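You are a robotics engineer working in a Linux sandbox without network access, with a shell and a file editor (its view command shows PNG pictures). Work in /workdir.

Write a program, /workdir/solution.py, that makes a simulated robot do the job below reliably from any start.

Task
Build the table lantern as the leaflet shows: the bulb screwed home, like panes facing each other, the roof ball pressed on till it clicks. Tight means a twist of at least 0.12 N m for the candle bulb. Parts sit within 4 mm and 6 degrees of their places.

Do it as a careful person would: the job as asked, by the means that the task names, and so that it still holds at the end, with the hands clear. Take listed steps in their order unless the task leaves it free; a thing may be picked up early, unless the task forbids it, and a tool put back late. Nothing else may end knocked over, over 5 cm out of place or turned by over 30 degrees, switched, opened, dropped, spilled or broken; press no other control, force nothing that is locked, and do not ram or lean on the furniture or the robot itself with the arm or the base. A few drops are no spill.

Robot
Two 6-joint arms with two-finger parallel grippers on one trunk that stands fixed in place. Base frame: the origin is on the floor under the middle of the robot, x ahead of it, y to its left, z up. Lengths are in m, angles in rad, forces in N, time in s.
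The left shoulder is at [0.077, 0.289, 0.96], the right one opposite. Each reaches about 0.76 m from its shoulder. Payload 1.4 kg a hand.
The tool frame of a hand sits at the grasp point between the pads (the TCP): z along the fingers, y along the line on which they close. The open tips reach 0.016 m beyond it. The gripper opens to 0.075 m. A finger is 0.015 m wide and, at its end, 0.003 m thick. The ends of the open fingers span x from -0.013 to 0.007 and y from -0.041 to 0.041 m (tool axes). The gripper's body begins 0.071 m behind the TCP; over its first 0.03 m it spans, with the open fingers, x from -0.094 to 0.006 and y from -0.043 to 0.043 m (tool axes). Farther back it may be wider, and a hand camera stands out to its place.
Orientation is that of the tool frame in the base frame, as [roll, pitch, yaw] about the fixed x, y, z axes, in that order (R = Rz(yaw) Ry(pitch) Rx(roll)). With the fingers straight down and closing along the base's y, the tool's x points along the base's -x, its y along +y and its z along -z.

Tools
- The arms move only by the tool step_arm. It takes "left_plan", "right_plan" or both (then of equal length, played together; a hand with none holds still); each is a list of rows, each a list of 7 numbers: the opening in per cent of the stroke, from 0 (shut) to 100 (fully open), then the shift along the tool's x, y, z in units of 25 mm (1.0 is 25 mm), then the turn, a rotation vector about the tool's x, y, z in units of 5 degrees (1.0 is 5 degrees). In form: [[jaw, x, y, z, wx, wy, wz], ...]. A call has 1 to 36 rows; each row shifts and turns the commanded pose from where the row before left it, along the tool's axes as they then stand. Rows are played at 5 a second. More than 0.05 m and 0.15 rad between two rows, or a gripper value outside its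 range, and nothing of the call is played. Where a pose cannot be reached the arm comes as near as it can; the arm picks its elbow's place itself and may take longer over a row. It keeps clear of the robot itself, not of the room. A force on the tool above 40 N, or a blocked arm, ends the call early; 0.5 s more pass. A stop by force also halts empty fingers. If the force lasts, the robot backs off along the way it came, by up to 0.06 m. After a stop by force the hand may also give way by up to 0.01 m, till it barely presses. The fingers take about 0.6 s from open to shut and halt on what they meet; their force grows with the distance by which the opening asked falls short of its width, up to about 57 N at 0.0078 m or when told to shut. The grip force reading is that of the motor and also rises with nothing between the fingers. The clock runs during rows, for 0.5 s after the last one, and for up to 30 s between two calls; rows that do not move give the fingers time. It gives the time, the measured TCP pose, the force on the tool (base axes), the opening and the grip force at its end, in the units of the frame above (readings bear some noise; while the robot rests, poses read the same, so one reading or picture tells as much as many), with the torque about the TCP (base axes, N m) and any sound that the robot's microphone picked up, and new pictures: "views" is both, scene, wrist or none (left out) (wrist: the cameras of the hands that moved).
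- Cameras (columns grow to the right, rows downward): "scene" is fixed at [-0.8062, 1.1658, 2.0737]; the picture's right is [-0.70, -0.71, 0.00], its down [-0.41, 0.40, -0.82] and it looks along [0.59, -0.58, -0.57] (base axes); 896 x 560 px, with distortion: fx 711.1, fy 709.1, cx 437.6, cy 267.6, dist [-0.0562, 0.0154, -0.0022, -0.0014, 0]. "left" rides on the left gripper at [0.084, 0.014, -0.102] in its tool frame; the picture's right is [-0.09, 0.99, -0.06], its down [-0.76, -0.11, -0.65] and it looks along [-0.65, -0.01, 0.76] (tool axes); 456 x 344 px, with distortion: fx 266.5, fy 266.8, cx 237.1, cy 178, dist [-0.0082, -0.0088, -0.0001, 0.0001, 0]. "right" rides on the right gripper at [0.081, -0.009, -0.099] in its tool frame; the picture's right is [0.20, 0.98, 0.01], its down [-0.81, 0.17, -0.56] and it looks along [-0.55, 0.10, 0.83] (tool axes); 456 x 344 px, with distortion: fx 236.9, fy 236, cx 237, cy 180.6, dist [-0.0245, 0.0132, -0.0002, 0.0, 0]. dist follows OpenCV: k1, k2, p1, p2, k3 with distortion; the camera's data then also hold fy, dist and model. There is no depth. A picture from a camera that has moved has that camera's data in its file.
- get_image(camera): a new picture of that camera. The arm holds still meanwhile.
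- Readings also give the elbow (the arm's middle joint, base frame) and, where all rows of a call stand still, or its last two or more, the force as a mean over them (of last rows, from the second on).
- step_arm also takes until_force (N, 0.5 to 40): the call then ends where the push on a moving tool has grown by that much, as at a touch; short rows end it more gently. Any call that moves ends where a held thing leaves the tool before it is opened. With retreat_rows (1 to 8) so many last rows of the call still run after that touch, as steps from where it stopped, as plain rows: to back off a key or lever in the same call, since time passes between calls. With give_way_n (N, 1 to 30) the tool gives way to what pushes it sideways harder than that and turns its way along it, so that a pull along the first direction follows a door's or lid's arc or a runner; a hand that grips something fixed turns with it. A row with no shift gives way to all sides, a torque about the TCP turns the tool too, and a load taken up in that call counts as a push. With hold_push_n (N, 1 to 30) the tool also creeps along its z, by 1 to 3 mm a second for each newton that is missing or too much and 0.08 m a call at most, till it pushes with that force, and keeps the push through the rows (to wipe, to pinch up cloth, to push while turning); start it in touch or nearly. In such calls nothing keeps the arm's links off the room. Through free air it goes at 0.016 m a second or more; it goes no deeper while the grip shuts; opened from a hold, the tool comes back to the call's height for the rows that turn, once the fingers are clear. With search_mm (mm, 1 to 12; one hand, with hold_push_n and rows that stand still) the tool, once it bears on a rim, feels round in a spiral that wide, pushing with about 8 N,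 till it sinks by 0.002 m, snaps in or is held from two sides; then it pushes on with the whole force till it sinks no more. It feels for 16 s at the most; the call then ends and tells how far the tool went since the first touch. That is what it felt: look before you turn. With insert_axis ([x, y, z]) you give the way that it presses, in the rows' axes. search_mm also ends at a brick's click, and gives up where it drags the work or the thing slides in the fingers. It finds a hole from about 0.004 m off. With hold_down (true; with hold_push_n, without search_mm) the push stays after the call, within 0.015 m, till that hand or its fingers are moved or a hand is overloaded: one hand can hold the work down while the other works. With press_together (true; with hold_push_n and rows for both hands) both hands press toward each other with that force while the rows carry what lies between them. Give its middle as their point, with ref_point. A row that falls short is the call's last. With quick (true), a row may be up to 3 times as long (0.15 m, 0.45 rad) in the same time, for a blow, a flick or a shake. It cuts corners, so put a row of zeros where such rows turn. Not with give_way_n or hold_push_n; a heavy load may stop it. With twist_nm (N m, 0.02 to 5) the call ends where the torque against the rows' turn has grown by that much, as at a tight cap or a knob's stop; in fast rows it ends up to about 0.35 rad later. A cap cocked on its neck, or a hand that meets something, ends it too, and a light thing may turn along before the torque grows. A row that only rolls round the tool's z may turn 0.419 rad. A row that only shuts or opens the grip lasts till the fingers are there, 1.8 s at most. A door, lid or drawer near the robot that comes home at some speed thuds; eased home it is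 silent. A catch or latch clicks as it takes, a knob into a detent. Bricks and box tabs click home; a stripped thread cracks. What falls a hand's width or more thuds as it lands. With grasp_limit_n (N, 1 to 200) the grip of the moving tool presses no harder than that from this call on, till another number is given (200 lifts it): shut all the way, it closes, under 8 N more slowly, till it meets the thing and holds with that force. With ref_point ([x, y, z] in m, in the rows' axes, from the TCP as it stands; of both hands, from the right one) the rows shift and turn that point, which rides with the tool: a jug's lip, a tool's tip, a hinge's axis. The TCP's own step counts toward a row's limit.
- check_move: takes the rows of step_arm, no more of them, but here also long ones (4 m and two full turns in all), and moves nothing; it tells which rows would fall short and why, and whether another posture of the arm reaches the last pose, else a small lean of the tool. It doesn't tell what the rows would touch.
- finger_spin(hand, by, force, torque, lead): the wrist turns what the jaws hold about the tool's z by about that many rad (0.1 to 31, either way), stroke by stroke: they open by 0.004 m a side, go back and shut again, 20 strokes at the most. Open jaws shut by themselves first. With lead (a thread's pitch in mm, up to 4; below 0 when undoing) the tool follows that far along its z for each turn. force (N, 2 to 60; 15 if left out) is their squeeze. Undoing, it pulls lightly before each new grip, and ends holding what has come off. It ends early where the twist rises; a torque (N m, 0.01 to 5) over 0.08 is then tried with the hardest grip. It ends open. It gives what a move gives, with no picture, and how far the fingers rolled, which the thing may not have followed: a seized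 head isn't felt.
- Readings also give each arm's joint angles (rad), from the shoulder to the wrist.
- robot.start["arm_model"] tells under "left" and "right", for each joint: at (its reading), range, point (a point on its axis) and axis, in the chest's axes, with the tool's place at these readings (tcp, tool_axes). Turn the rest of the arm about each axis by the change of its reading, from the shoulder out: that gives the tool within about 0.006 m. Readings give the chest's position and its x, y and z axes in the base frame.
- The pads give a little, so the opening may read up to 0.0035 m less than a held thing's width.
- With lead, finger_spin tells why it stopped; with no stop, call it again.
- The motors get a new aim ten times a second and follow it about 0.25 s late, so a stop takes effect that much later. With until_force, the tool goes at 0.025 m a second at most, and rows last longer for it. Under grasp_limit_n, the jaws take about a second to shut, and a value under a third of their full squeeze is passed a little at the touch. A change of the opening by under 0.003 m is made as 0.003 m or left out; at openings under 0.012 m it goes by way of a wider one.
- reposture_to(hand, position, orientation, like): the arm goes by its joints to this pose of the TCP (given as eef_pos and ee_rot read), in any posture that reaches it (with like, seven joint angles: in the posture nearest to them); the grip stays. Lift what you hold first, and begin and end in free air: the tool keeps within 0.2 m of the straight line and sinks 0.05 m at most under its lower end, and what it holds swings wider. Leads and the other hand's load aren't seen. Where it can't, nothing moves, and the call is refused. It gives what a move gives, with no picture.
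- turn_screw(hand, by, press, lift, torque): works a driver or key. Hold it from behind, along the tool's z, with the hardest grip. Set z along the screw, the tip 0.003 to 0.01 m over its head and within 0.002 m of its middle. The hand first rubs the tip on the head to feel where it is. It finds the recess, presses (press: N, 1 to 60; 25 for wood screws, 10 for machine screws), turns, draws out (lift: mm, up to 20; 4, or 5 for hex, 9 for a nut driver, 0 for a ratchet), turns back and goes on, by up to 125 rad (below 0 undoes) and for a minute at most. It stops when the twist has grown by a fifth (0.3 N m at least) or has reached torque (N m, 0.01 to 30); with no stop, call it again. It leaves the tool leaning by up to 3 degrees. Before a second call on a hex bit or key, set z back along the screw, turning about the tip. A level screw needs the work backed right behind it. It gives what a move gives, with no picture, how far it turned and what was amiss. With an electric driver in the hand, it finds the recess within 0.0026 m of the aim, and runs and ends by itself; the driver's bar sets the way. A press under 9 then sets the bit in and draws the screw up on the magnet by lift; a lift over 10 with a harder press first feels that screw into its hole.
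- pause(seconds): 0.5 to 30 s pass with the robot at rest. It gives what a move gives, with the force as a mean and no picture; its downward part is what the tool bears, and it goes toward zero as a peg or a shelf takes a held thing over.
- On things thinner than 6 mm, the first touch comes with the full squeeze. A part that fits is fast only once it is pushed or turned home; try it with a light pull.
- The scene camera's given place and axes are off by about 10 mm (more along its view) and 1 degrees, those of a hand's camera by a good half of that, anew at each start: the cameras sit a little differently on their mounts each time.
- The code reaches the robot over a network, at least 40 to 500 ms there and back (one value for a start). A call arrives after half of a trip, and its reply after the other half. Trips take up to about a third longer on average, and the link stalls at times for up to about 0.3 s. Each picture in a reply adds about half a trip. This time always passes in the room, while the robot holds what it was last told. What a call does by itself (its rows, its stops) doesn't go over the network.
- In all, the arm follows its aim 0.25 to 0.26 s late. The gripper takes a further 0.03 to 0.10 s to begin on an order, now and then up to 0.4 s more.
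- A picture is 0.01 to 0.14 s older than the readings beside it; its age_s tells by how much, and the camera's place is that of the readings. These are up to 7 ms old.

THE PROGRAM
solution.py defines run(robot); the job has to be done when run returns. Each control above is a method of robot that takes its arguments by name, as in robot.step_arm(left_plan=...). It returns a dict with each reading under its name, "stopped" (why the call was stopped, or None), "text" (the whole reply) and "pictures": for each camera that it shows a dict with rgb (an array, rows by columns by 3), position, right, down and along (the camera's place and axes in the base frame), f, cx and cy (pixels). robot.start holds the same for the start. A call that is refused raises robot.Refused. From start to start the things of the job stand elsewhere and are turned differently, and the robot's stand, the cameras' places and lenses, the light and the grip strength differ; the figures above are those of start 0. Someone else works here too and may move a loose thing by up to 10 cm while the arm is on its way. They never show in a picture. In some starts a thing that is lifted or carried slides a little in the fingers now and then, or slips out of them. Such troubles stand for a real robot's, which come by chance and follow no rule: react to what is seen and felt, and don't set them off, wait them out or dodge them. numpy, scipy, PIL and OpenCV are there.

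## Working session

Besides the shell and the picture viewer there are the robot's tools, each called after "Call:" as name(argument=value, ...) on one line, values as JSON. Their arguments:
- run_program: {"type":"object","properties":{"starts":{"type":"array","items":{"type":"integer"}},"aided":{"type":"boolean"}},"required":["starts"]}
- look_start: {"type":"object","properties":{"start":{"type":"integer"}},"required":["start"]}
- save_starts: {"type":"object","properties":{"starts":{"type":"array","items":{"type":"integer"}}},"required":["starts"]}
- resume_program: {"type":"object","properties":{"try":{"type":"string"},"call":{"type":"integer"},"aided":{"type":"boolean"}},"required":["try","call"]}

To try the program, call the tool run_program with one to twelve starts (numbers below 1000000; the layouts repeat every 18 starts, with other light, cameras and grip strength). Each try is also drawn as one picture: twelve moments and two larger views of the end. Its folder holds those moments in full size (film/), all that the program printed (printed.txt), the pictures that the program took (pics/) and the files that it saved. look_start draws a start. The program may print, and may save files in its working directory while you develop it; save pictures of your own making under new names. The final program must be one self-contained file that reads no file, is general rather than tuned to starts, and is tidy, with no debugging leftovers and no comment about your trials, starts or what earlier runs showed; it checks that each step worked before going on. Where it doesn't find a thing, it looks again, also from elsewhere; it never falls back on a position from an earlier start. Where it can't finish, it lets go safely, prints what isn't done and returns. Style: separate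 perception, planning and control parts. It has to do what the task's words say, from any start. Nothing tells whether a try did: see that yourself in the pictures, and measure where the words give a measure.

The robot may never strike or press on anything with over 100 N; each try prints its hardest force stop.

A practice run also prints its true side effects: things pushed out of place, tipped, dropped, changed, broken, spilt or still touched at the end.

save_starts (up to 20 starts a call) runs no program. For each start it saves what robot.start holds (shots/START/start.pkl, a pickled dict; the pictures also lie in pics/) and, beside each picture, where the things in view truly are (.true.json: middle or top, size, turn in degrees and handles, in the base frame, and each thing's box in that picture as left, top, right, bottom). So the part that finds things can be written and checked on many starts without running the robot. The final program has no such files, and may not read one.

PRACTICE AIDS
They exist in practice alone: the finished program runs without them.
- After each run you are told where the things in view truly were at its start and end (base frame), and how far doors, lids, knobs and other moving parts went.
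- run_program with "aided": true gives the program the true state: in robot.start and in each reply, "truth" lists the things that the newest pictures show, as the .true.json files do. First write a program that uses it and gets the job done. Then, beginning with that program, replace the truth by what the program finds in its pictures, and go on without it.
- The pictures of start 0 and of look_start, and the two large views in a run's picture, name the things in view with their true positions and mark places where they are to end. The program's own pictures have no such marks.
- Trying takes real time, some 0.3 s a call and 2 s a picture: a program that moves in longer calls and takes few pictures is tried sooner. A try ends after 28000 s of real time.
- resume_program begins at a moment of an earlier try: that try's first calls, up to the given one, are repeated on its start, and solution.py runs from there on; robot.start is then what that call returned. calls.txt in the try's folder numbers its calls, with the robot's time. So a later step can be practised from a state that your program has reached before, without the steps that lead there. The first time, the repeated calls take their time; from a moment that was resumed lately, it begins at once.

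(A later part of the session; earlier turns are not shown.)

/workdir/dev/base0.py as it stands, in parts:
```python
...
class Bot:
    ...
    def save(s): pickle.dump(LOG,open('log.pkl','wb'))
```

```bash
cd /workdir; cat > dev/mont.py <<'E'
import sys
from PIL import Image, ImageDraw
def mont(files,out,cols=3,scale=1.0,rot=True,gain=1.0):
    ims=[]
    for f in files:
        im=Image.open(f).convert('RGB') if isinstance(f,str) else Image.fromarray(f)
        if rot and im.width<500: im=im.rotate(180)
        if gain!=1: im=im.point(lambda v:int(255*(v/255)**(1/gain)))
        im=im.resize((int(im.width*scale),int(im.height*scale)),Image.BICUBIC)
        if isinstance(f,str): ImageDraw.Draw(im).text((3,3),f.split('/')[-1],fill=(255,255,0))
        ims.append(im)
    w=max(i.width for i in ims);h=max(i.height for i in ims)
    M=Image.new('RGB',(w*cols,h*((len(ims)+cols-1)//cols)))
    for i,im in enumerate(ims): M.paste(im,(i%cols*w,i//cols*h))
    M.save(out)
if __name__=='__main__':
    mont(sys.argv[3:],'dev/a.png',int(sys.argv[1]),float(sys.argv[2]),gain=1.4)
E
python dev/mont.py 3 1.3 $(ls runs/003_start3/pics/*_{left,right}.png | grep -v 000_)
cat > dev/k.py <<'E'
import numpy as np,pickle
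from scipy.spatial.transform import Rotation as Rot
np.set_printoptions(precision=4,suppress=True,linewidth=150)
L=pickle.load(open('runs/003_start3/log.pkl','rb'))
def fk(m,q,full=False):
    T=np.eye(4);P=[];A=[]
    for i in range(7):
        if i==2: continue
        a=np.array(m['axis'][i]);p=np.array(m['point'][i]);a/=np.linalg.norm(a)
        P.append(T[:3,:3]@p+T[:3,3]);A.append(T[:3,:3]@a)
        E=np.eye(4);E[:3,:3]=Rot.from_rotvec(a*(q[i]-m['at'][i])).as_matrix();E[:3,3]=p-E[:3,:3]@p;T=T@E
    M=np.eye(4);M[:3,:3]=np.array(m['tool_axes']).T;M[:3,3]=m['tcp']
    return (T@M,np.array(P),np.array(A)) if full else T@M
am=L[0][1]['arm_model']
for tag,r in L[::3]:
  for h in ('left','right'):
    T=fk(am[h],r[h+'_joint angles'])
    print(tag,h,(T[:3,3]+[0,0,.96]-r[h+'_eef_pos'])*1e3,np.degrees(Rot.from_matrix(T[:3,:3]@Rot.from_euler('xyz',r[h+'_ee_rot']).as_matrix().T).as_rotvec()))
for s in (0,5):
  am=pickle.load(open(f'shots/{s}/start.pkl','rb'))['arm_model']
  for h in ('left','right'):
    T,P,A=fk(am[h],[0,0,0,np.pi/2,0,np.pi/2,0],True);print(T[:3]);print(np.c_[P,A])
for s in range(18):
  d=pickle.load(open(f'shots/{s}/start.pkl','rb'))
  for h in ('left','right'):
    p=d['pictures'][h];R=Rot.from_euler('xyz',d[h+'_ee_rot']).as_matrix()
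    print(s,h,R.T@(p['position']-d[h+'_eef_pos']),R.T@p['along'],R.T@p['right'],p['f'])
E
python dev/k.py
```

```text
start left [ 0.0573 -0.2518  0.3523] [ 0.0585 -0.0693 -0.0301]
start right [ 0.0041 -0.1827  0.0611] [ 0.0443 -0.046   0.034 ]
zero left [ 0.2709 -0.0681  0.1055] [ 0.0022 -0.0866 -0.147 ]
zero right [ 0.1041 -0.0827  0.0611] [ 0.0443 -0.046   0.034 ]
x+1 left [-0.4289  0.2977 -0.0457] [-0.0416  0.0984 -0.0323]
x+1 right [ 0.1041 -0.0827  0.0611] [ 0.0443 -0.046   0.034 ]
x+1 left [-0.0828 -0.136  -0.0548] [-0.0453 -0.0161 -0.0323]
x+1 right [ 0.1041 -0.0827  0.0611] [ 0.0443 -0.046   0.034 ]
x-1 left [ 0.0911  0.1715 -0.074 ] [-0.0434  0.0411 -0.0323]
x-1 right [ 0.1041 -0.0827  0.0611] [ 0.0443 -0.046   0.034 ]
x-1 left [-0.1213  0.0231  0.3113] [-0.0485  0.0336 -0.0348]
x-1 right [ 0.1041 -0.0827  0.0611] [ 0.0443 -0.046   0.034 ]
leaflet left [-0.093   0.1167  0.3087] [ 0.0614  0.009  -0.0731]
leaflet right [ 0.1041 -0.0827  0.0611] [ 0.0443 -0.046   0.034 ]
up left [-0.066  -0.2292 -0.2187] [ 0.0168  0.0193 -0.0344]
up right [ 0.1041 -0.0827  0.0611] [ 0.0443 -0.046   0.034 ]
panes left [-0.2308 -0.2355 -0.1791] [0.01   0.0098 0.0575]
panes right [-0.0772 -0.1261 -0.3092] [-0.0493  0.0679  0.0274]
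frame left [-0.1308 -0.3355 -0.1791] [0.01   0.0098 0.0002]
frame right [0.1317 0.04   0.5305] [ 0.024  -0.0302  0.0421]
[[ 0.      0.0001  1.      0.5653]
 [ 0.0001  1.0001 -0.0001  0.3   ]
 [-1.      0.0001 -0.0001  0.2799]]
[[ 0.06    0.3    -0.0409  0.      0.     -1.    ]
 [ 0.08    0.3     0.     -0.      1.      0.    ]
 [ 0.0801  0.3     0.264  -0.      1.     -0.    ]
 [ 0.3251  0.3     0.324  -0.      1.     -0.    ]
 [ 0.3991  0.3001  0.3635  0.      0.0001  1.    ]
 [ 0.4344  0.3     0.3239 -1.      0.0001  0.0001]]
[[-0.0002 -0.0002  1.      0.5653]
 [ 0.0001  1.      0.0001 -0.3   ]
 [-1.      0.0001 -0.0001  0.28  ]]
[[ 0.06   -0.3    -0.0409  0.      0.      1.    ]
 [ 0.08   -0.3     0.     -0.0001  1.      0.    ]
 [ 0.08   -0.2999  0.264  -0.0001  1.      0.    ]
 [ 0.325  -0.3     0.324  -0.0001  1.     -0.    ]
 [ 0.3991 -0.2999  0.3635 -0.0001 -0.     -1.    ]
 [ 0.4343 -0.3     0.324   1.      0.0001 -0.0001]]
[[ 0.     -0.0001  1.      0.5652]
 [ 0.0001  1.      0.0001  0.3   ]
 [-1.      0.0001  0.      0.28  ]]
[[ 0.06    0.3    -0.0409  0.      0.     -1.    ]
 [ 0.08    0.3     0.     -0.      1.      0.    ]
 [ 0.08    0.3     0.264  -0.      1.      0.    ]
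 [ 0.325   0.3     0.324  -0.      1.      0.    ]
 [ 0.399   0.3     0.3635  0.0001  0.      1.    ]
 [ 0.4343  0.3     0.324  -1.     -0.0001 -0.    ]]
[[ 0.0001  0.0001  1.      0.5654]
 [-0.0001  1.     -0.0001 -0.3   ]
 [-1.     -0.      0.0001  0.28  ]]
[[ 0.06   -0.3    -0.0409  0.      0.      1.    ]
 [ 0.0799 -0.3     0.     -0.      1.      0.    ]
 [ 0.08   -0.3     0.264  -0.      1.      0.    ]
 [ 0.325  -0.3     0.3241 -0.      1.      0.    ]
 [ 0.399  -0.3     0.3635  0.      0.     -1.    ]
 [ 0.4343 -0.3     0.324   1.     -0.0001  0.0001]]
0 left [ 0.0839  0.0136 -0.1015] [-0.6482 -0.0124  0.7613] [-0.092   0.9937 -0.0621] 266.5
0 right [ 0.082  -0.0095 -0.1   ] [-0.5493  0.1037  0.8291] [0.1997 0.9798 0.0096] 236.9
1 left [ 0.0845  0.0084 -0.1047] [-0.5766 -0.1064  0.81  ] [-0.0949  0.9935  0.0629] 232.0
1 right [ 0.089  -0.0038 -0.1038] [-0.6016  0.0846  0.7942] [0.151  0.9885 0.0091] 243.4
2 left [ 0.0814  0.0016 -0.0981] [-0.5968 -0.0447  0.8011] [-0.0826  0.9967 -0.006 ] 240.9
2 right [ 0.0812 -0.012  -0.1007] [-0.659   0.0974  0.7458] [0.1792 0.9834 0.0299] 247.2
3 left [ 0.0828  0.0023 -0.0993] [-0.668  -0.0818  0.7396] [-0.1807  0.982  -0.0545] 277.6
3 right [ 0.0758 -0.0116 -0.0993] [-0.5469  0.0046  0.8372] [0.1458 0.9852 0.0897] 240.6
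4 left [ 0.0798  0.0089 -0.0989] [-0.6052 -0.1266  0.786 ] [-0.1708  0.9849  0.0272] 265.8
4 right [ 0.0839 -0.0064 -0.1013] [-0.5909  0.0963  0.801 ] [ 0.0454  0.9952 -0.0861] 255.8
5 left [ 0.085   0.0031 -0.0992] [-0.5898 -0.0415  0.8064] [-0.1695  0.9827 -0.0734] 234.4
5 right [ 0.0826 -0.0034 -0.1039] [-0.6744  0.0579  0.736 ] [ 0.0156  0.9978 -0.0642] 231.3
6 left [ 0.0858  0.0129 -0.1039] [-0.5682 -0.096   0.8173] [-0.1227  0.992   0.0313] 272.8
6 right [ 0.0782 -0.0034 -0.0996] [-0.6467  0.0133  0.7626] [0.0875 0.9945 0.0567] 237.6
7 left [ 0.0797  0.009  -0.1002] [-0.5725 -0.072   0.8167] [-0.0887  0.9958  0.0256] 250.0
7 right [ 0.0856 -0.0136 -0.1051] [-0.672   0.0725  0.737 ] [0.169  0.984  0.0574] 254.8
8 left [ 0.085   0.0024 -0.099 ] [-0.6202 -0.0572  0.7823] [-0.1736  0.9826 -0.0657] 232.9
8 right [ 0.0857 -0.0138 -0.1015] [-0.6035  0.067   0.7945] [ 0.04    0.9977 -0.0537] 267.2
9 left [ 0.0767  0.0052 -0.0994] [-0.6444 -0.1287  0.7539] [-0.0675  0.9915  0.1117] 265.9
9 right [ 0.0841 -0.0062 -0.1019] [-0.6163  0.118   0.7786] [ 0.1143  0.9917 -0.0598] 245.4
10 left [ 0.0788  0.0041 -0.1025] [-0.5888 -0.0428  0.8072] [-0.1091  0.9936 -0.0269] 261.7
10 right [ 0.0832 -0.0082 -0.1044] [-0.5666  0.0629  0.8215] [0.1721 0.9842 0.0434] 271.0
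11 left [ 0.0803  0.0086 -0.1038] [-0.6024 -0.1219  0.7889] [-0.1381  0.9892  0.0476] 248.7
11 right [ 0.0782 -0.0047 -0.1008] [-0.5543  0.0146  0.8322] [0.0992 0.994  0.0487] 216.6
12 left [ 0.0862  0.0092 -0.1027] [-0.6037 -0.0935  0.7917] [-0.1273  0.9917  0.02  ] 268.5
12 right [ 0.0846 -0.0094 -0.1019] [-0.5658  0.1124  0.8168] [ 0.1702  0.9852 -0.0177] 258.7
13 left [ 0.0851  0.0094 -0.1026] [-0.6109 -0.0743  0.7882] [-0.1156  0.9933  0.0041] 251.3
13 right [ 0.0813 -0.0084 -0.0994] [-0.619   0.1264  0.7752] [ 0.1279  0.9899 -0.0592] 220.3
14 left [ 0.0811  0.0023 -0.0985] [-0.5629 -0.1045  0.8199] [-0.1455  0.9891  0.0262] 273.7
14 right [ 0.0818 -0.0137 -0.1036] [-0.5564 -0.0006  0.8309] [0.0884 0.9943 0.0598] 234.7
15 left [ 0.0795  0.0099 -0.101 ] [-0.6682 -0.1015  0.737 ] [-0.0655  0.9948  0.0776] 239.6
15 right [ 0.0797 -0.0092 -0.1026] [-0.5808  0.0242  0.8137] [0.0746 0.9969 0.0237] 249.7
16 left [ 0.0875  0.0088 -0.1039] [-0.5686 -0.0833  0.8184] [-0.0689  0.9962  0.0534] 236.6
16 right [ 0.0823 -0.0148 -0.101 ] [-0.6058  0.0414  0.7945] [ 0.0136  0.999  -0.0416] 250.1
17 left [ 0.0837  0.0042 -0.1044] [-0.5795 -0.0291  0.8144] [-0.0591  0.9982 -0.0065] 258.0
17 right [ 0.0835 -0.003  -0.0996] [-0.5422  0.0031  0.8402] [0.0582 0.9977 0.0339] 228.0
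```

View /workdir/dev/a.png

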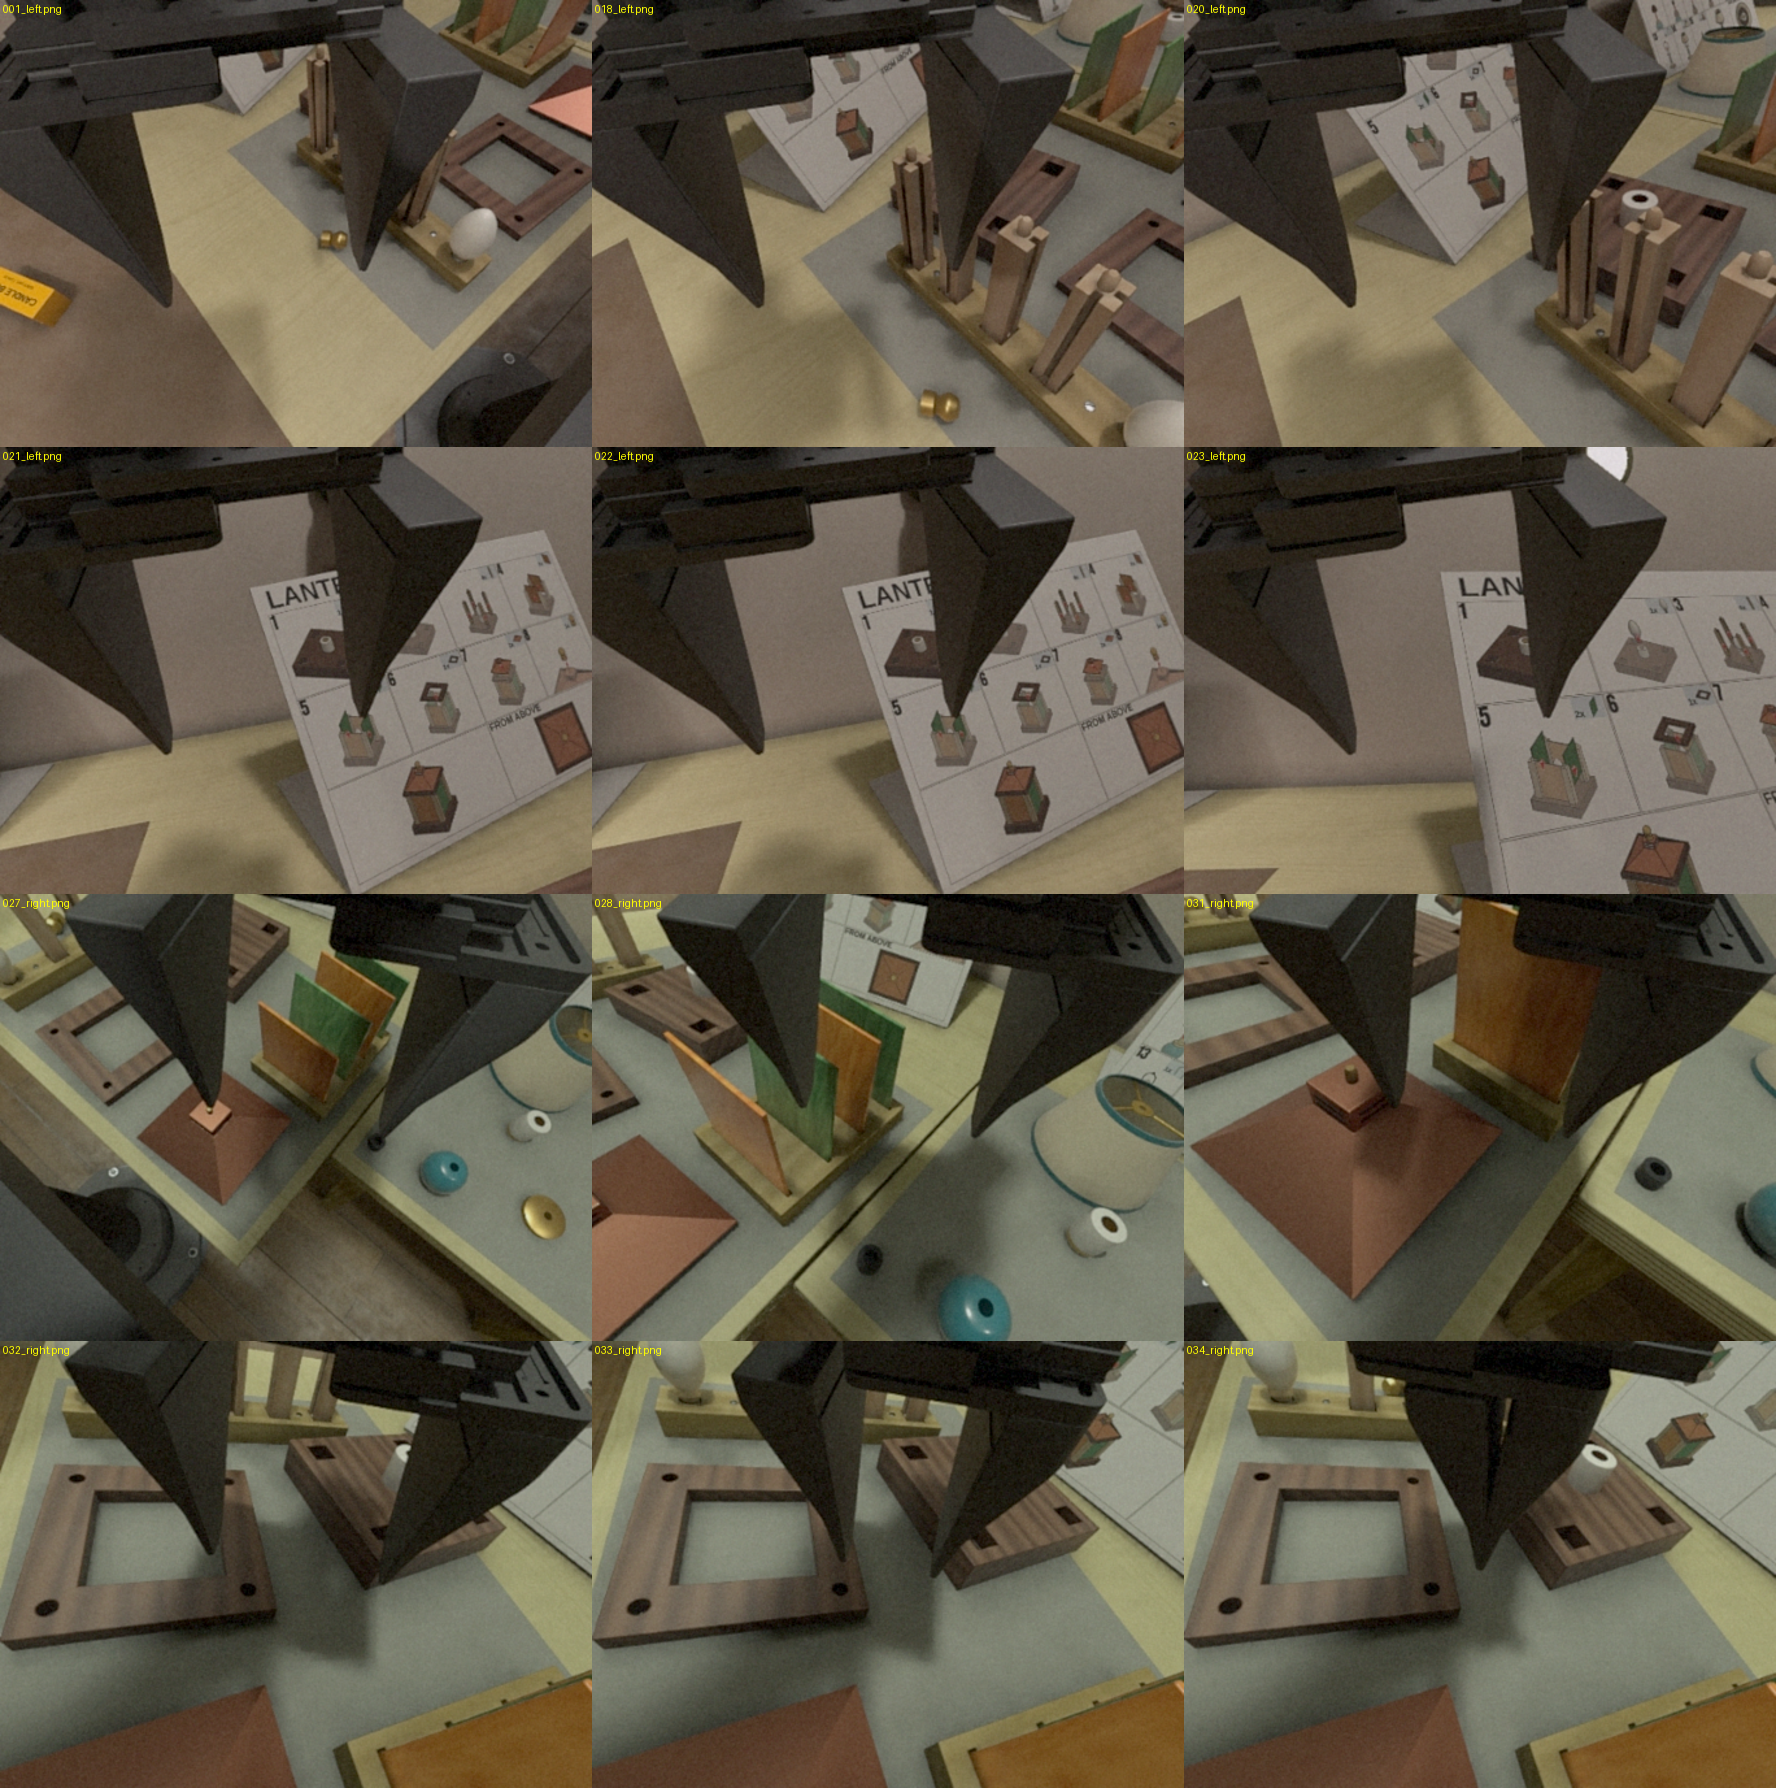

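```bash
cd /workdir; mkdir -p src; cat > dev/kin0.py <<'E'
import numpy as np, pickle, time
from scipy.spatial.transform import Rotation as Rot
np.set_printoptions(precision=4,suppress=True,linewidth=170)
def rx(a): c,s=np.cos(a),np.sin(a); return np.array([[1,0,0],[0,c,-s],[0,s,c]])
def ry(a): c,s=np.cos(a),np.sin(a); return np.array([[c,0,s],[0,1,0],[-s,0,c]])
def rz(a): c,s=np.cos(a),np.sin(a); return np.array([[c,-s,0],[s,c,0],[0,0,1]])
def H(R=np.eye(3),p=(0,0,0)):
    T=np.eye(4);T[:3,:3]=R;T[:3,3]=p;return T
def pose(r,h): return H(Rot.from_euler('xyz',r[h+'_ee_rot']).as_matrix(),r[h+'_eef_pos'])
def joints(r,h): return np.delete(np.array(r[h+'_joint angles']),2)
def down(p,yaw=0,tilt=0,roll=0): return H(rz(np.radians(yaw))@rx(np.radians(roll))@ry(-np.radians(tilt))@np.diag([-1,1,-1.]),p)
LO=np.array([-2.583,-1.536,0.035,-1.536,0.035,-2.059]);HI=np.array([3.019,2.059,3.054,1.536,3.107,2.059])
R0=np.array([[0,0,1],[0,1,0],[-1,0,0.]])
SG={'left':1,'right':-1}
def frames(h,q):
    s=SG[h];F=[]
    T=H(rz(-s*q[0]),(0.06,0.3*s,0.96));F.append(T)
    T=T@H(ry(q[1]),(0.02,0,0));F.append(T)
    T=T@H(ry(q[2]-np.pi/2),(0,0,0.264));F.append(T)
    T=T@H(ry(q[3]),(0.245,0,0.06));F.append(T)
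    T=T@H(rz(s*(q[4]-np.pi/2)),(0.074,0,0));F.append(T)
    T=T@H(rx(-s*q[5]));F.append(T)
    T=T@H(R0,(0.1663,0,-0.044));F.append(T)
    return F
def fk(h,q): return frames(h,q)[-1]
def jac(h,q):
    s=SG[h];F=frames(h,q);A=np.array([-s*F[0][:3,2],F[1][:3,1],F[2][:3,1],F[3][:3,1],s*F[4][:3,2],-s*F[5][:3,0]])
    return np.r_[np.cross(A,F[6][:3,3]-np.array([f[:3,3] for f in F[:6]])).T,A.T]
def ik(h,T):
    s=SG[h];R=T[:3,:3]@R0.T;W=T[:3,3]-R@[0.1663,0,-0.044]-[0.06,0.3*s,0.96]
    a=np.arctan2(W[1],W[0]);M=rz(-a)@R
    b=np.arcsin(M[1,0]);phi=np.arctan2(-M[2,0],M[0,0]);c=np.arctan2(-M[1,2],M[1,1])
    x=np.hypot(W[0],W[1])-0.02-0.074*np.cos(phi);z=W[2]+0.074*np.sin(phi)
    l1,l2=0.264,np.hypot(0.245,0.06);k=(x*x+z*z-l1*l1-l2*l2)/(2*l1*l2)
    if abs(k)>0.985: return None
    e=np.arccos(k);q1=np.arctan2(x,z)-np.arctan2(l2*np.sin(e),l1+l2*np.cos(e));q2=e+np.arctan2(0.06,0.245)
    return np.array([-s*a,q1,q2,phi-q1-(q2-np.pi/2),np.pi/2+s*b,-s*c])
def ok(h,T,m=0.05):
    q=ik(h,T);return q is not None and (q>LO+m).all() and (q<HI-m).all()
def row(A,B,jaw):
    D=np.linalg.inv(A)@B
    return [float(x) for x in (jaw,*(D[:3,3]/0.025),*(np.degrees(Rot.from_matrix(D[:3,:3]).as_rotvec())/5))]
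def line(A,B,step=0.03,ang=0.12):
    d=B[:3,3]-A[:3,3]; w=Rot.from_matrix(A[:3,:3].T@B[:3,:3]).as_rotvec()
    n=max(1,int(np.ceil(max(np.linalg.norm(d)/step,np.linalg.norm(w)/ang))))
    return [H(A[:3,:3]@Rot.from_rotvec(w*i/n).as_matrix(),A[:3,3]+d*i/n) for i in range(1,n+1)]
LOG=[]
class Bot:
    def __init__(s,robot):
        s.r=robot; s.last=robot.start; s.cmd={h:pose(s.last,h) for h in SG}; s.jaw={'left':100,'right':100}; LOG.append(('start',robot.start,dict(s.cmd)))
    def can(s,h,T): return all(ok(h,X,0.02) for X in line(s.cmd[h],T))
    def go(s,h,T=None,jaw=None,views='none',tag='',step=0.03,**k):
        if jaw is not None: s.jaw[h]=jaw
        if T is None: T=s.cmd[h]
        if not s.can(h,T): print(tag,'UNREACHABLE'); return
        t=time.time();P=[s.cmd[h]]+line(s.cmd[h],T,step)
        r=s.r.step_arm(**{h+'_plan':[row(a,b,s.jaw[h]) for a,b in zip(P,P[1:])]},views=views,**k); s.cmd[h]=T; s.last=r
        P=pose(r,h)
        print(tag,h,'t %.1f real %.1f'%(r['t'],time.time()-t),'err mm',np.round((P[:3,3]-T[:3,3])*1e3,1),'deg',np.round(np.degrees(Rot.from_matrix(P[:3,:3]@T[:3,:3].T).as_rotvec()),2),r[h+'_ft_force'],r[h+'_wrist_torque'],r[h+'_gripper_width'],r['stopped'],[l for l in r['text'].split('\n') if 'reach' in l or 'sound' in l])
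        LOG.append((tag,r,dict(s.cmd))); return r
    def save(s): pickle.dump(LOG,open('log.pkl','wb'))
E
cat dev/kin0.py > solution.py; cat >> solution.py <<'E'
def run(robot):
    b=Bot(robot)
    print(type(robot.start['truth']))
    rng=np.random.default_rng(1)
    b.go('left',down([0.25,0.45,0.98]),jaw=0); b.go('right',down([0.25,-0.45,0.98]),jaw=0,views='both',tag='park')
    tr=b.last['truth']; tr=tr['things'] if isinstance(tr,dict) else tr
    C={t['name']:np.array(t['centre']) for t in tr}
    for h in SG:
        s=SG[h]; n=0
        for k in range(20000):
            tgt=C['lantern plinth']*0.6+C['top frame']*0.4+rng.normal(0,0.06,3)*[1,1,0]
            yaw=rng.uniform(-170,170);tilt=rng.uniform(-25,25);z=rng.uniform(0.945,0.99)
            T=down([0,0,z],yaw,tilt,rng.uniform(-25,25))
            c=T[:3,:3]@[0.083,0,-0.1]+T[:3,3];d=T[:3,:3]@[-0.35,0,0.93]
            hit=c+d*(tgt[2]-c[2])/d[2];T[:2,3]+=tgt[:2]-hit[:2]
            if T[0,3]<0.25 or T[0,3]>0.56 or not ok(h,T,0.08) or not b.can(h,T): continue
            b.go(h,T,views='wrist',tag='cal');n+=1
            if n%4==0:
                for j in range(2):
                    T=b.cmd[h].copy();T[:3,3]+=rng.normal(0,0.01,3)*[1,1,0.5];b.go(h,T,views='wrist',tag='cal')
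            if n>=24: break
        T=down([0.25,0.45*s,0.98])
        if b.can(h,T): b.go(h,T)
        else:
            r=robot.reposture_to(hand=h,position=T[:3,3].tolist(),orientation=Rot.from_matrix(T[:3,:3]).as_euler('xyz').tolist());print(r['text']);b.cmd[h]=T
    b.save()
E
```

```text
(no output)
```

Call:
run_program(starts=[3,10], aided=true)

```text
start 3: the program ran to its end; ended at 178 s after 75 calls; force stops 0; side effects: none; picture: runs/004_start3/film.png
truly, at the start (base frame, m): lantern plinth middle [0.54, -0.011, 0.77], turned 98.0 degrees; grooved post middle [0.355, 0.121, 0.823], turned -90.0 degrees; grooved post middle [0.406, 0.121, 0.823], turned 0.0 degrees; grooved post middle [0.458, 0.121, 0.823], turned 180.0 degrees; grooved post middle [0.509, 0.12, 0.823], turned -90.0 degrees; lantern pane middle [0.418, -0.254, 0.806], turned -90.0 degrees; lantern pane middle [0.515, -0.255, 0.806], turned -90.0 degrees; lantern pane middle [0.47, -0.254, 0.806], turned -90.0 degrees; lantern pane middle [0.554, -0.255, 0.806], turned -90.0 degrees; top frame middle [0.328, -0.032, 0.745], turned -93.0 degrees; copper roof middle [0.315, -0.223, 0.771], turned -87.0 degrees; candle bulb middle [0.287, 0.122, 0.794], turned 90.0 degrees; roof ball middle [0.396, 0.2, 0.749], turned 112.0 degrees; glazed ball middle [0.445, -0.468, 0.761], turned -97.0 degrees; black neck sleeve middle [0.43, -0.385, 0.745], turned -50.0 degrees; brass foot cup middle [0.489, -0.601, 0.744], turned -53.0 degrees
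truly, at the end (base frame, m): lantern plinth middle [0.54, -0.011, 0.77], turned 98.0 degrees; grooved post middle [0.355, 0.121, 0.823], turned -90.0 degrees; grooved post middle [0.406, 0.121, 0.823], turned 0.0 degrees; grooved post middle [0.458, 0.121, 0.823], turned 180.0 degrees; grooved post middle [0.509, 0.12, 0.823], turned -90.0 degrees; lantern pane middle [0.418, -0.254, 0.806], turned -90.0 degrees; lantern pane middle [0.515, -0.255, 0.806], turned -90.0 degrees; lantern pane middle [0.47, -0.254, 0.806], turned -90.0 degrees; lantern pane middle [0.554, -0.255, 0.806], turned -90.0 degrees; top frame middle [0.328, -0.032, 0.745], turned -93.0 degrees; copper roof middle [0.315, -0.223, 0.771], turned -87.0 degrees; candle bulb middle [0.287, 0.122, 0.794], turned 90.0 degrees; roof ball middle [0.396, 0.2, 0.749], turned 112.0 degrees; glazed ball middle [0.445, -0.468, 0.761], turned -97.0 degrees; black neck sleeve middle [0.43, -0.385, 0.745], turned -50.0 degrees; brass foot cup middle [0.489, -0.601, 0.744], turned -53.0 degrees
truly, parts that move: white spares box right lid wing turns from 90 (shut) to 0 (open) degrees: 0 at the start, 0 to 0 on the way, 0 at the end
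 None []
cal right t 127.4 real 0.8 err mm [-4.  -2.2 -0.9] deg [-0.23  0.23 -0.19] [-3.7, -3.0, -2.4] [-0.03, 0.04, -0.04] 0.0 None []
cal right t 131.5 real 2.9 err mm [1.5 0.5 0.4] deg [ 0.21 -0.35 -0.43] [1.4, 0.5, -0.4] [0.04, -0.05, 0.01] 0.0 None []
cal right t 134.7 real 2.3 err mm [-2.5 -0.5  0.8] deg [-0.17 -0.16  0.08] [-4.9, 0.5, -2.6] [-0.08, -0.07, 0.0] 0.0 None []
cal right t 137.9 real 2.2 err mm [-1.4 -2.7  3.9] deg [ 0.42 -0.08  0.13] [1.9, 0.1, 1.9] [-0.08, 0.04, 0.06] 0.0 None []
cal right t 142.5 real 2.7 err mm [-1.6 -1.  -0.1] deg [-0.24  0.03  0.  ] [-8.2, -3.7, -3.8] [-0.05, -0.06, -0.04] 0.0 None []
cal right t 143.4 real 1.2 err mm [-0.8 -2.1  0.7] deg [-0.26 -0.08 -0.04] [-4.1, -2.2, -2.6] [-0.02, -0.02, -0.03] 0.0 None []
cal right t 144.4 real 1.2 err mm [ 2.8 -1.9 -2.3] deg [-0.18  0.4  -0.08] [7.1, 3.1, 2.0] [0.0, -0.01, 0.02] 0.0 None []
cal right t 146.4 real 1.6 err mm [ 0.3 -1.3  4.3] deg [ 0.47 -0.43  0.13] [-9.2, -7.1, -3.9] [0.04, -0.07, 0.07] 0.0 None []
cal right t 148.8 real 1.7 err mm [ 2.8 -0.9 -2.9] deg [-0.28 -0.06 -0.48] [2.7, 2.2, 0.0] [0.05, 0.02, -0.03] 0.0 None []
cal right t 153.1 real 2.8 err mm [1.8 2.2 0.8] deg [ 0.38 -0.04  0.17] [2.2, 0.7, 0.6] [0.0, -0.03, 0.04] 0.0 None []
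cal right t 156.3 real 2.5 err mm [ 0.5 -1.7  2.8] deg [ 0.42 -0.66 -0.57] [-3.2, -5.2, -1.5] [0.02, -0.06, -0.02] 0.0 None []
cal right t 157.2 real 0.9 err mm [ 1.  -1.4  3. ] deg [ 0.37 -0.63 -0.28] [-1.9, -6.1, -2.6] [0.04, -0.06, -0.04] 0.0 None []
cal right t 158.2 real 0.9 err mm [-0.4 -1.2  4.1] deg [ 0.52 -0.72 -0.28] [-3.4, -5.1, -2.8] [0.03, -0.07, -0.02] 0.0 None []
cal right t 160.6 real 1.6 err mm [ 0.3 -0.7 -2. ] deg [-0.47  0.4   0.22] [6.2, 4.1, 1.8] [-0.09, 0.05, -0.01] 0.0 None []
cal right t 164.5 real 2.4 err mm [-1.6 -1.9  2.9] deg [ 1.03  0.1  -0.5 ] [-4.6, -8.3, -4.2] [0.08, 0.01, -0.02] 0.0 None []
cal right t 166.6 real 1.8 err mm [-0.8 -0.5 -2.6] deg [-0.22  0.52 -0.41] [7.1, 4.8, 1.6] [-0.11, 0.08, -0.04] 0.0 None []
cal right t 172.3 real 3.4 err mm [ 1.8 -2.2 -3.4] deg [-0.39  0.05 -0.16] [6.8, 6.2, 2.3] [-0.05, 0.03, 0.04] 0.0 None []
cal right t 173.2 real 1.0 err mm [ 0.4 -1.5 -3.5] deg [-0.53  0.36 -0.17] [2.1, 1.8, 1.1] [-0.04, -0.03, -0.01] 0.0 None []
cal right t 174.2 real 1.3 err mm [-0.5  0.9 -2.2] deg [-0.48  0.26 -0.17] [6.6, 5.3, 2.2] [-0.13, 0.03, -0.08] 0.0 None []
 right t 178.0 real 2.0 err mm [-0.6  1.4  0.2] deg [ 0.09 -0.29 -0.32] [-3.2, 3.2, -3.4] [0.0, -0.08, -0.04] 0.0 None []

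start 10: the program ran to its end; ended at 174 s after 75 calls; force stops 0; side effects: none; picture: runs/004_start10/film.png
truly, at the start (base frame, m): lantern plinth middle [0.566, -0.036, 0.759], turned -17.0 degrees; grooved post middle [0.561, 0.203, 0.806], turned -136.0 degrees; grooved post middle [0.593, 0.17, 0.806], turned -46.0 degrees; grooved post middle [0.626, 0.137, 0.806], turned 134.0 degrees; grooved post middle [0.658, 0.104, 0.806], turned -136.0 degrees; lantern pane middle [0.402, -0.17, 0.791], turned 44.0 degrees; lantern pane middle [0.373, -0.141, 0.791], turned -136.0 degrees; lantern pane middle [0.426, -0.195, 0.791], turned 44.0 degrees; lantern pane middle [0.341, -0.108, 0.791], turned -136.0 degrees; top frame middle [0.468, 0.127, 0.736], turned -40.0 degrees; copper roof middle [0.254, -0.03, 0.76], turned -137.0 degrees; candle bulb middle [0.518, 0.247, 0.78], turned 44.0 degrees; roof ball middle [0.49, -0.354, 0.74], turned -105.0 degrees; black neck sleeve middle [0.321, -0.273, 0.737], turned -170.0 degrees; glazed ball middle [0.168, -0.292, 0.751], turned -83.0 degrees; linen shade middle [0.348, -0.394, 0.776], turned -176.0 degrees
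truly, at the end (base frame, m): lantern plinth middle [0.566, -0.036, 0.759], turned -17.0 degrees; grooved post middle [0.561, 0.203, 0.806], turned -136.0 degrees; grooved post middle [0.593, 0.17, 0.806], turned -46.0 degrees; grooved post middle [0.626, 0.137, 0.806], turned 134.0 degrees; grooved post middle [0.658, 0.104, 0.806], turned -136.0 degrees; lantern pane middle [0.402, -0.17, 0.791], turned 44.0 degrees; lantern pane middle [0.373, -0.141, 0.791], turned -136.0 degrees; lantern pane middle [0.426, -0.195, 0.791], turned 44.0 degrees; lantern pane middle [0.341, -0.108, 0.791], turned -136.0 degrees; top frame middle [0.468, 0.127, 0.736], turned -40.0 degrees; copper roof middle [0.254, -0.03, 0.76], turned -137.0 degrees; candle bulb middle [0.518, 0.247, 0.78], turned 44.0 degrees; roof ball middle [0.49, -0.354, 0.74], turned -105.0 degrees; brass-footed lampholder middle [0.233, -0.422, 0.753], turned 45.0 degrees; linen shade middle [0.348, -0.394, 0.776], turned -176.0 degrees; brass foot cup middle [0.142, -0.402, 0.737], turned -105.0 degrees
.02] 0.0 None []
cal right t 132.4 real 1.2 err mm [-0.6  0.4 -5.8] deg [-0.81  0.58  0.07] [4.8, 2.8, 1.1] [-0.08, -0.01, -0.08] 0.0 None []
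cal right t 134.4 real 1.4 err mm [2.1 0.8 3.2] deg [ 0.59 -0.51 -0.52] [5.9, 3.5, 1.5] [0.09, 0.08, -0.03] 0.0 None []
cal right t 136.0 real 1.3 err mm [ 1.5 -0.1 -6.5] deg [-0.47  0.43 -0.45] [4.1, 1.6, 0.9] [-0.08, -0.03, -0.03] 0.0 None []
cal right t 139.2 real 2.2 err mm [-0.4  0.4 -3.6] deg [-0.6   0.85 -0.33] [7.7, 1.9, 2.3] [-0.07, 0.07, -0.05] 0.0 None []
cal right t 141.0 real 1.9 err mm [-0.8 -0.9  1.7] deg [0.39 0.18 0.37] [-7.2, -5.4, -2.1] [0.06, 0.01, 0.04] 0.0 None []
cal right t 142.0 real 1.1 err mm [-1.7  1.8 -7.9] deg [-0.79  1.07  0.18] [0.3, -0.1, -0.6] [0.02, 0.07, 0.06] 0.0 None []
cal right t 143.0 real 1.0 err mm [-0.5 -2.6 -5.4] deg [-0.41  0.77 -0.18] [-4.0, -4.2, -3.4] [0.01, 0.0, 0.04] 0.0 None []
cal right t 145.0 real 1.5 err mm [ 0.1 -1.3  4.5] deg [ 0.07 -0.5  -0.13] [-0.6, -0.3, -0.8] [-0.04, -0.01, -0.09] 0.0 None []
cal right t 146.8 real 1.4 err mm [ 1.4  1.  -6.5] deg [-0.29  0.87  0.13] [-2.4, -3.7, -2.0] [0.09, 0.0, 0.08] 0.0 None []
cal right t 148.6 real 1.7 err mm [ 1.4  1.5 -4.8] deg [-0.56  0.2   0.38] [4.7, 3.7, 0.6] [-0.05, -0.08, 0.06] 0.0 None []
cal right t 151.3 real 2.1 err mm [-1.1 -0.8  2.7] deg [-0.39 -0.32  0.39] [-10.3, -1.2, -2.8] [-0.02, -0.03, -0.03] 0.0 None []
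cal right t 152.3 real 0.9 err mm [ 0.5 -3.6 -6.2] deg [-0.62  1.08 -0.02] [7.7, 0.7, 1.7] [-0.05, 0.04, 0.02] 0.0 None []
cal right t 153.3 real 0.8 err mm [-0.1 -2.4  6.5] deg [-0.1  -1.14 -0.02] [-8.8, -2.2, -3.3] [-0.02, -0.06, 0.01] 0.0 None []
cal right t 157.3 real 2.6 err mm [-0.4  0.7 -0.4] deg [0.16 0.03 0.74] [3.8, 0.8, 1.5] [-0.01, 0.06, 0.02] 0.0 None []
cal right t 161.4 real 2.9 err mm [ 0.6 -1.4 -2.6] deg [-0.34  0.57 -0.49] [2.0, 2.2, -0.4] [0.0, 0.03, -0.08] 0.0 None []
cal right t 164.3 real 1.9 err mm [-1.4 -0.9  1.4] deg [ 0.32  0.08 -0.14] [-6.3, -7.6, -3.1] [0.11, 0.05, 0.01] 0.0 None []
cal right t 168.5 real 2.7 err mm [ 0.5  1.2 -3.9] deg [-1.13  0.5   0.41] [6.1, 3.9, 3.1] [-0.1, 0.04, -0.02] 0.0 None []
cal right t 169.5 real 1.3 err mm [-2.6 -0.7 -1.7] deg [-1.02  0.48  0.14] [-7.1, -1.5, -3.6] [-0.1, -0.03, -0.03] 0.0 None []
cal right t 170.5 real 1.0 err mm [ 1.1 -3.8  3.7] deg [-0.3  -0.69 -0.06] [-6.5, -4.3, -2.8] [0.02, -0.09, 0.02] 0.0 None []
 right t 174.3 real 2.0 err mm [2.3 1.  0.9] deg [ 0.32 -0.46  0.26] [-0.3, 1.4, -1.9] [0.02, -0.04, -0.04] 0.0 None []
```

```bash
cd /workdir; python dev/mont.py 4 1.0 $(ls runs/004_start3/pics/*_{left,right}.png | grep -v 000_ | awk 'NR%3==0' | head -20)
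```

```text
(no output)
```

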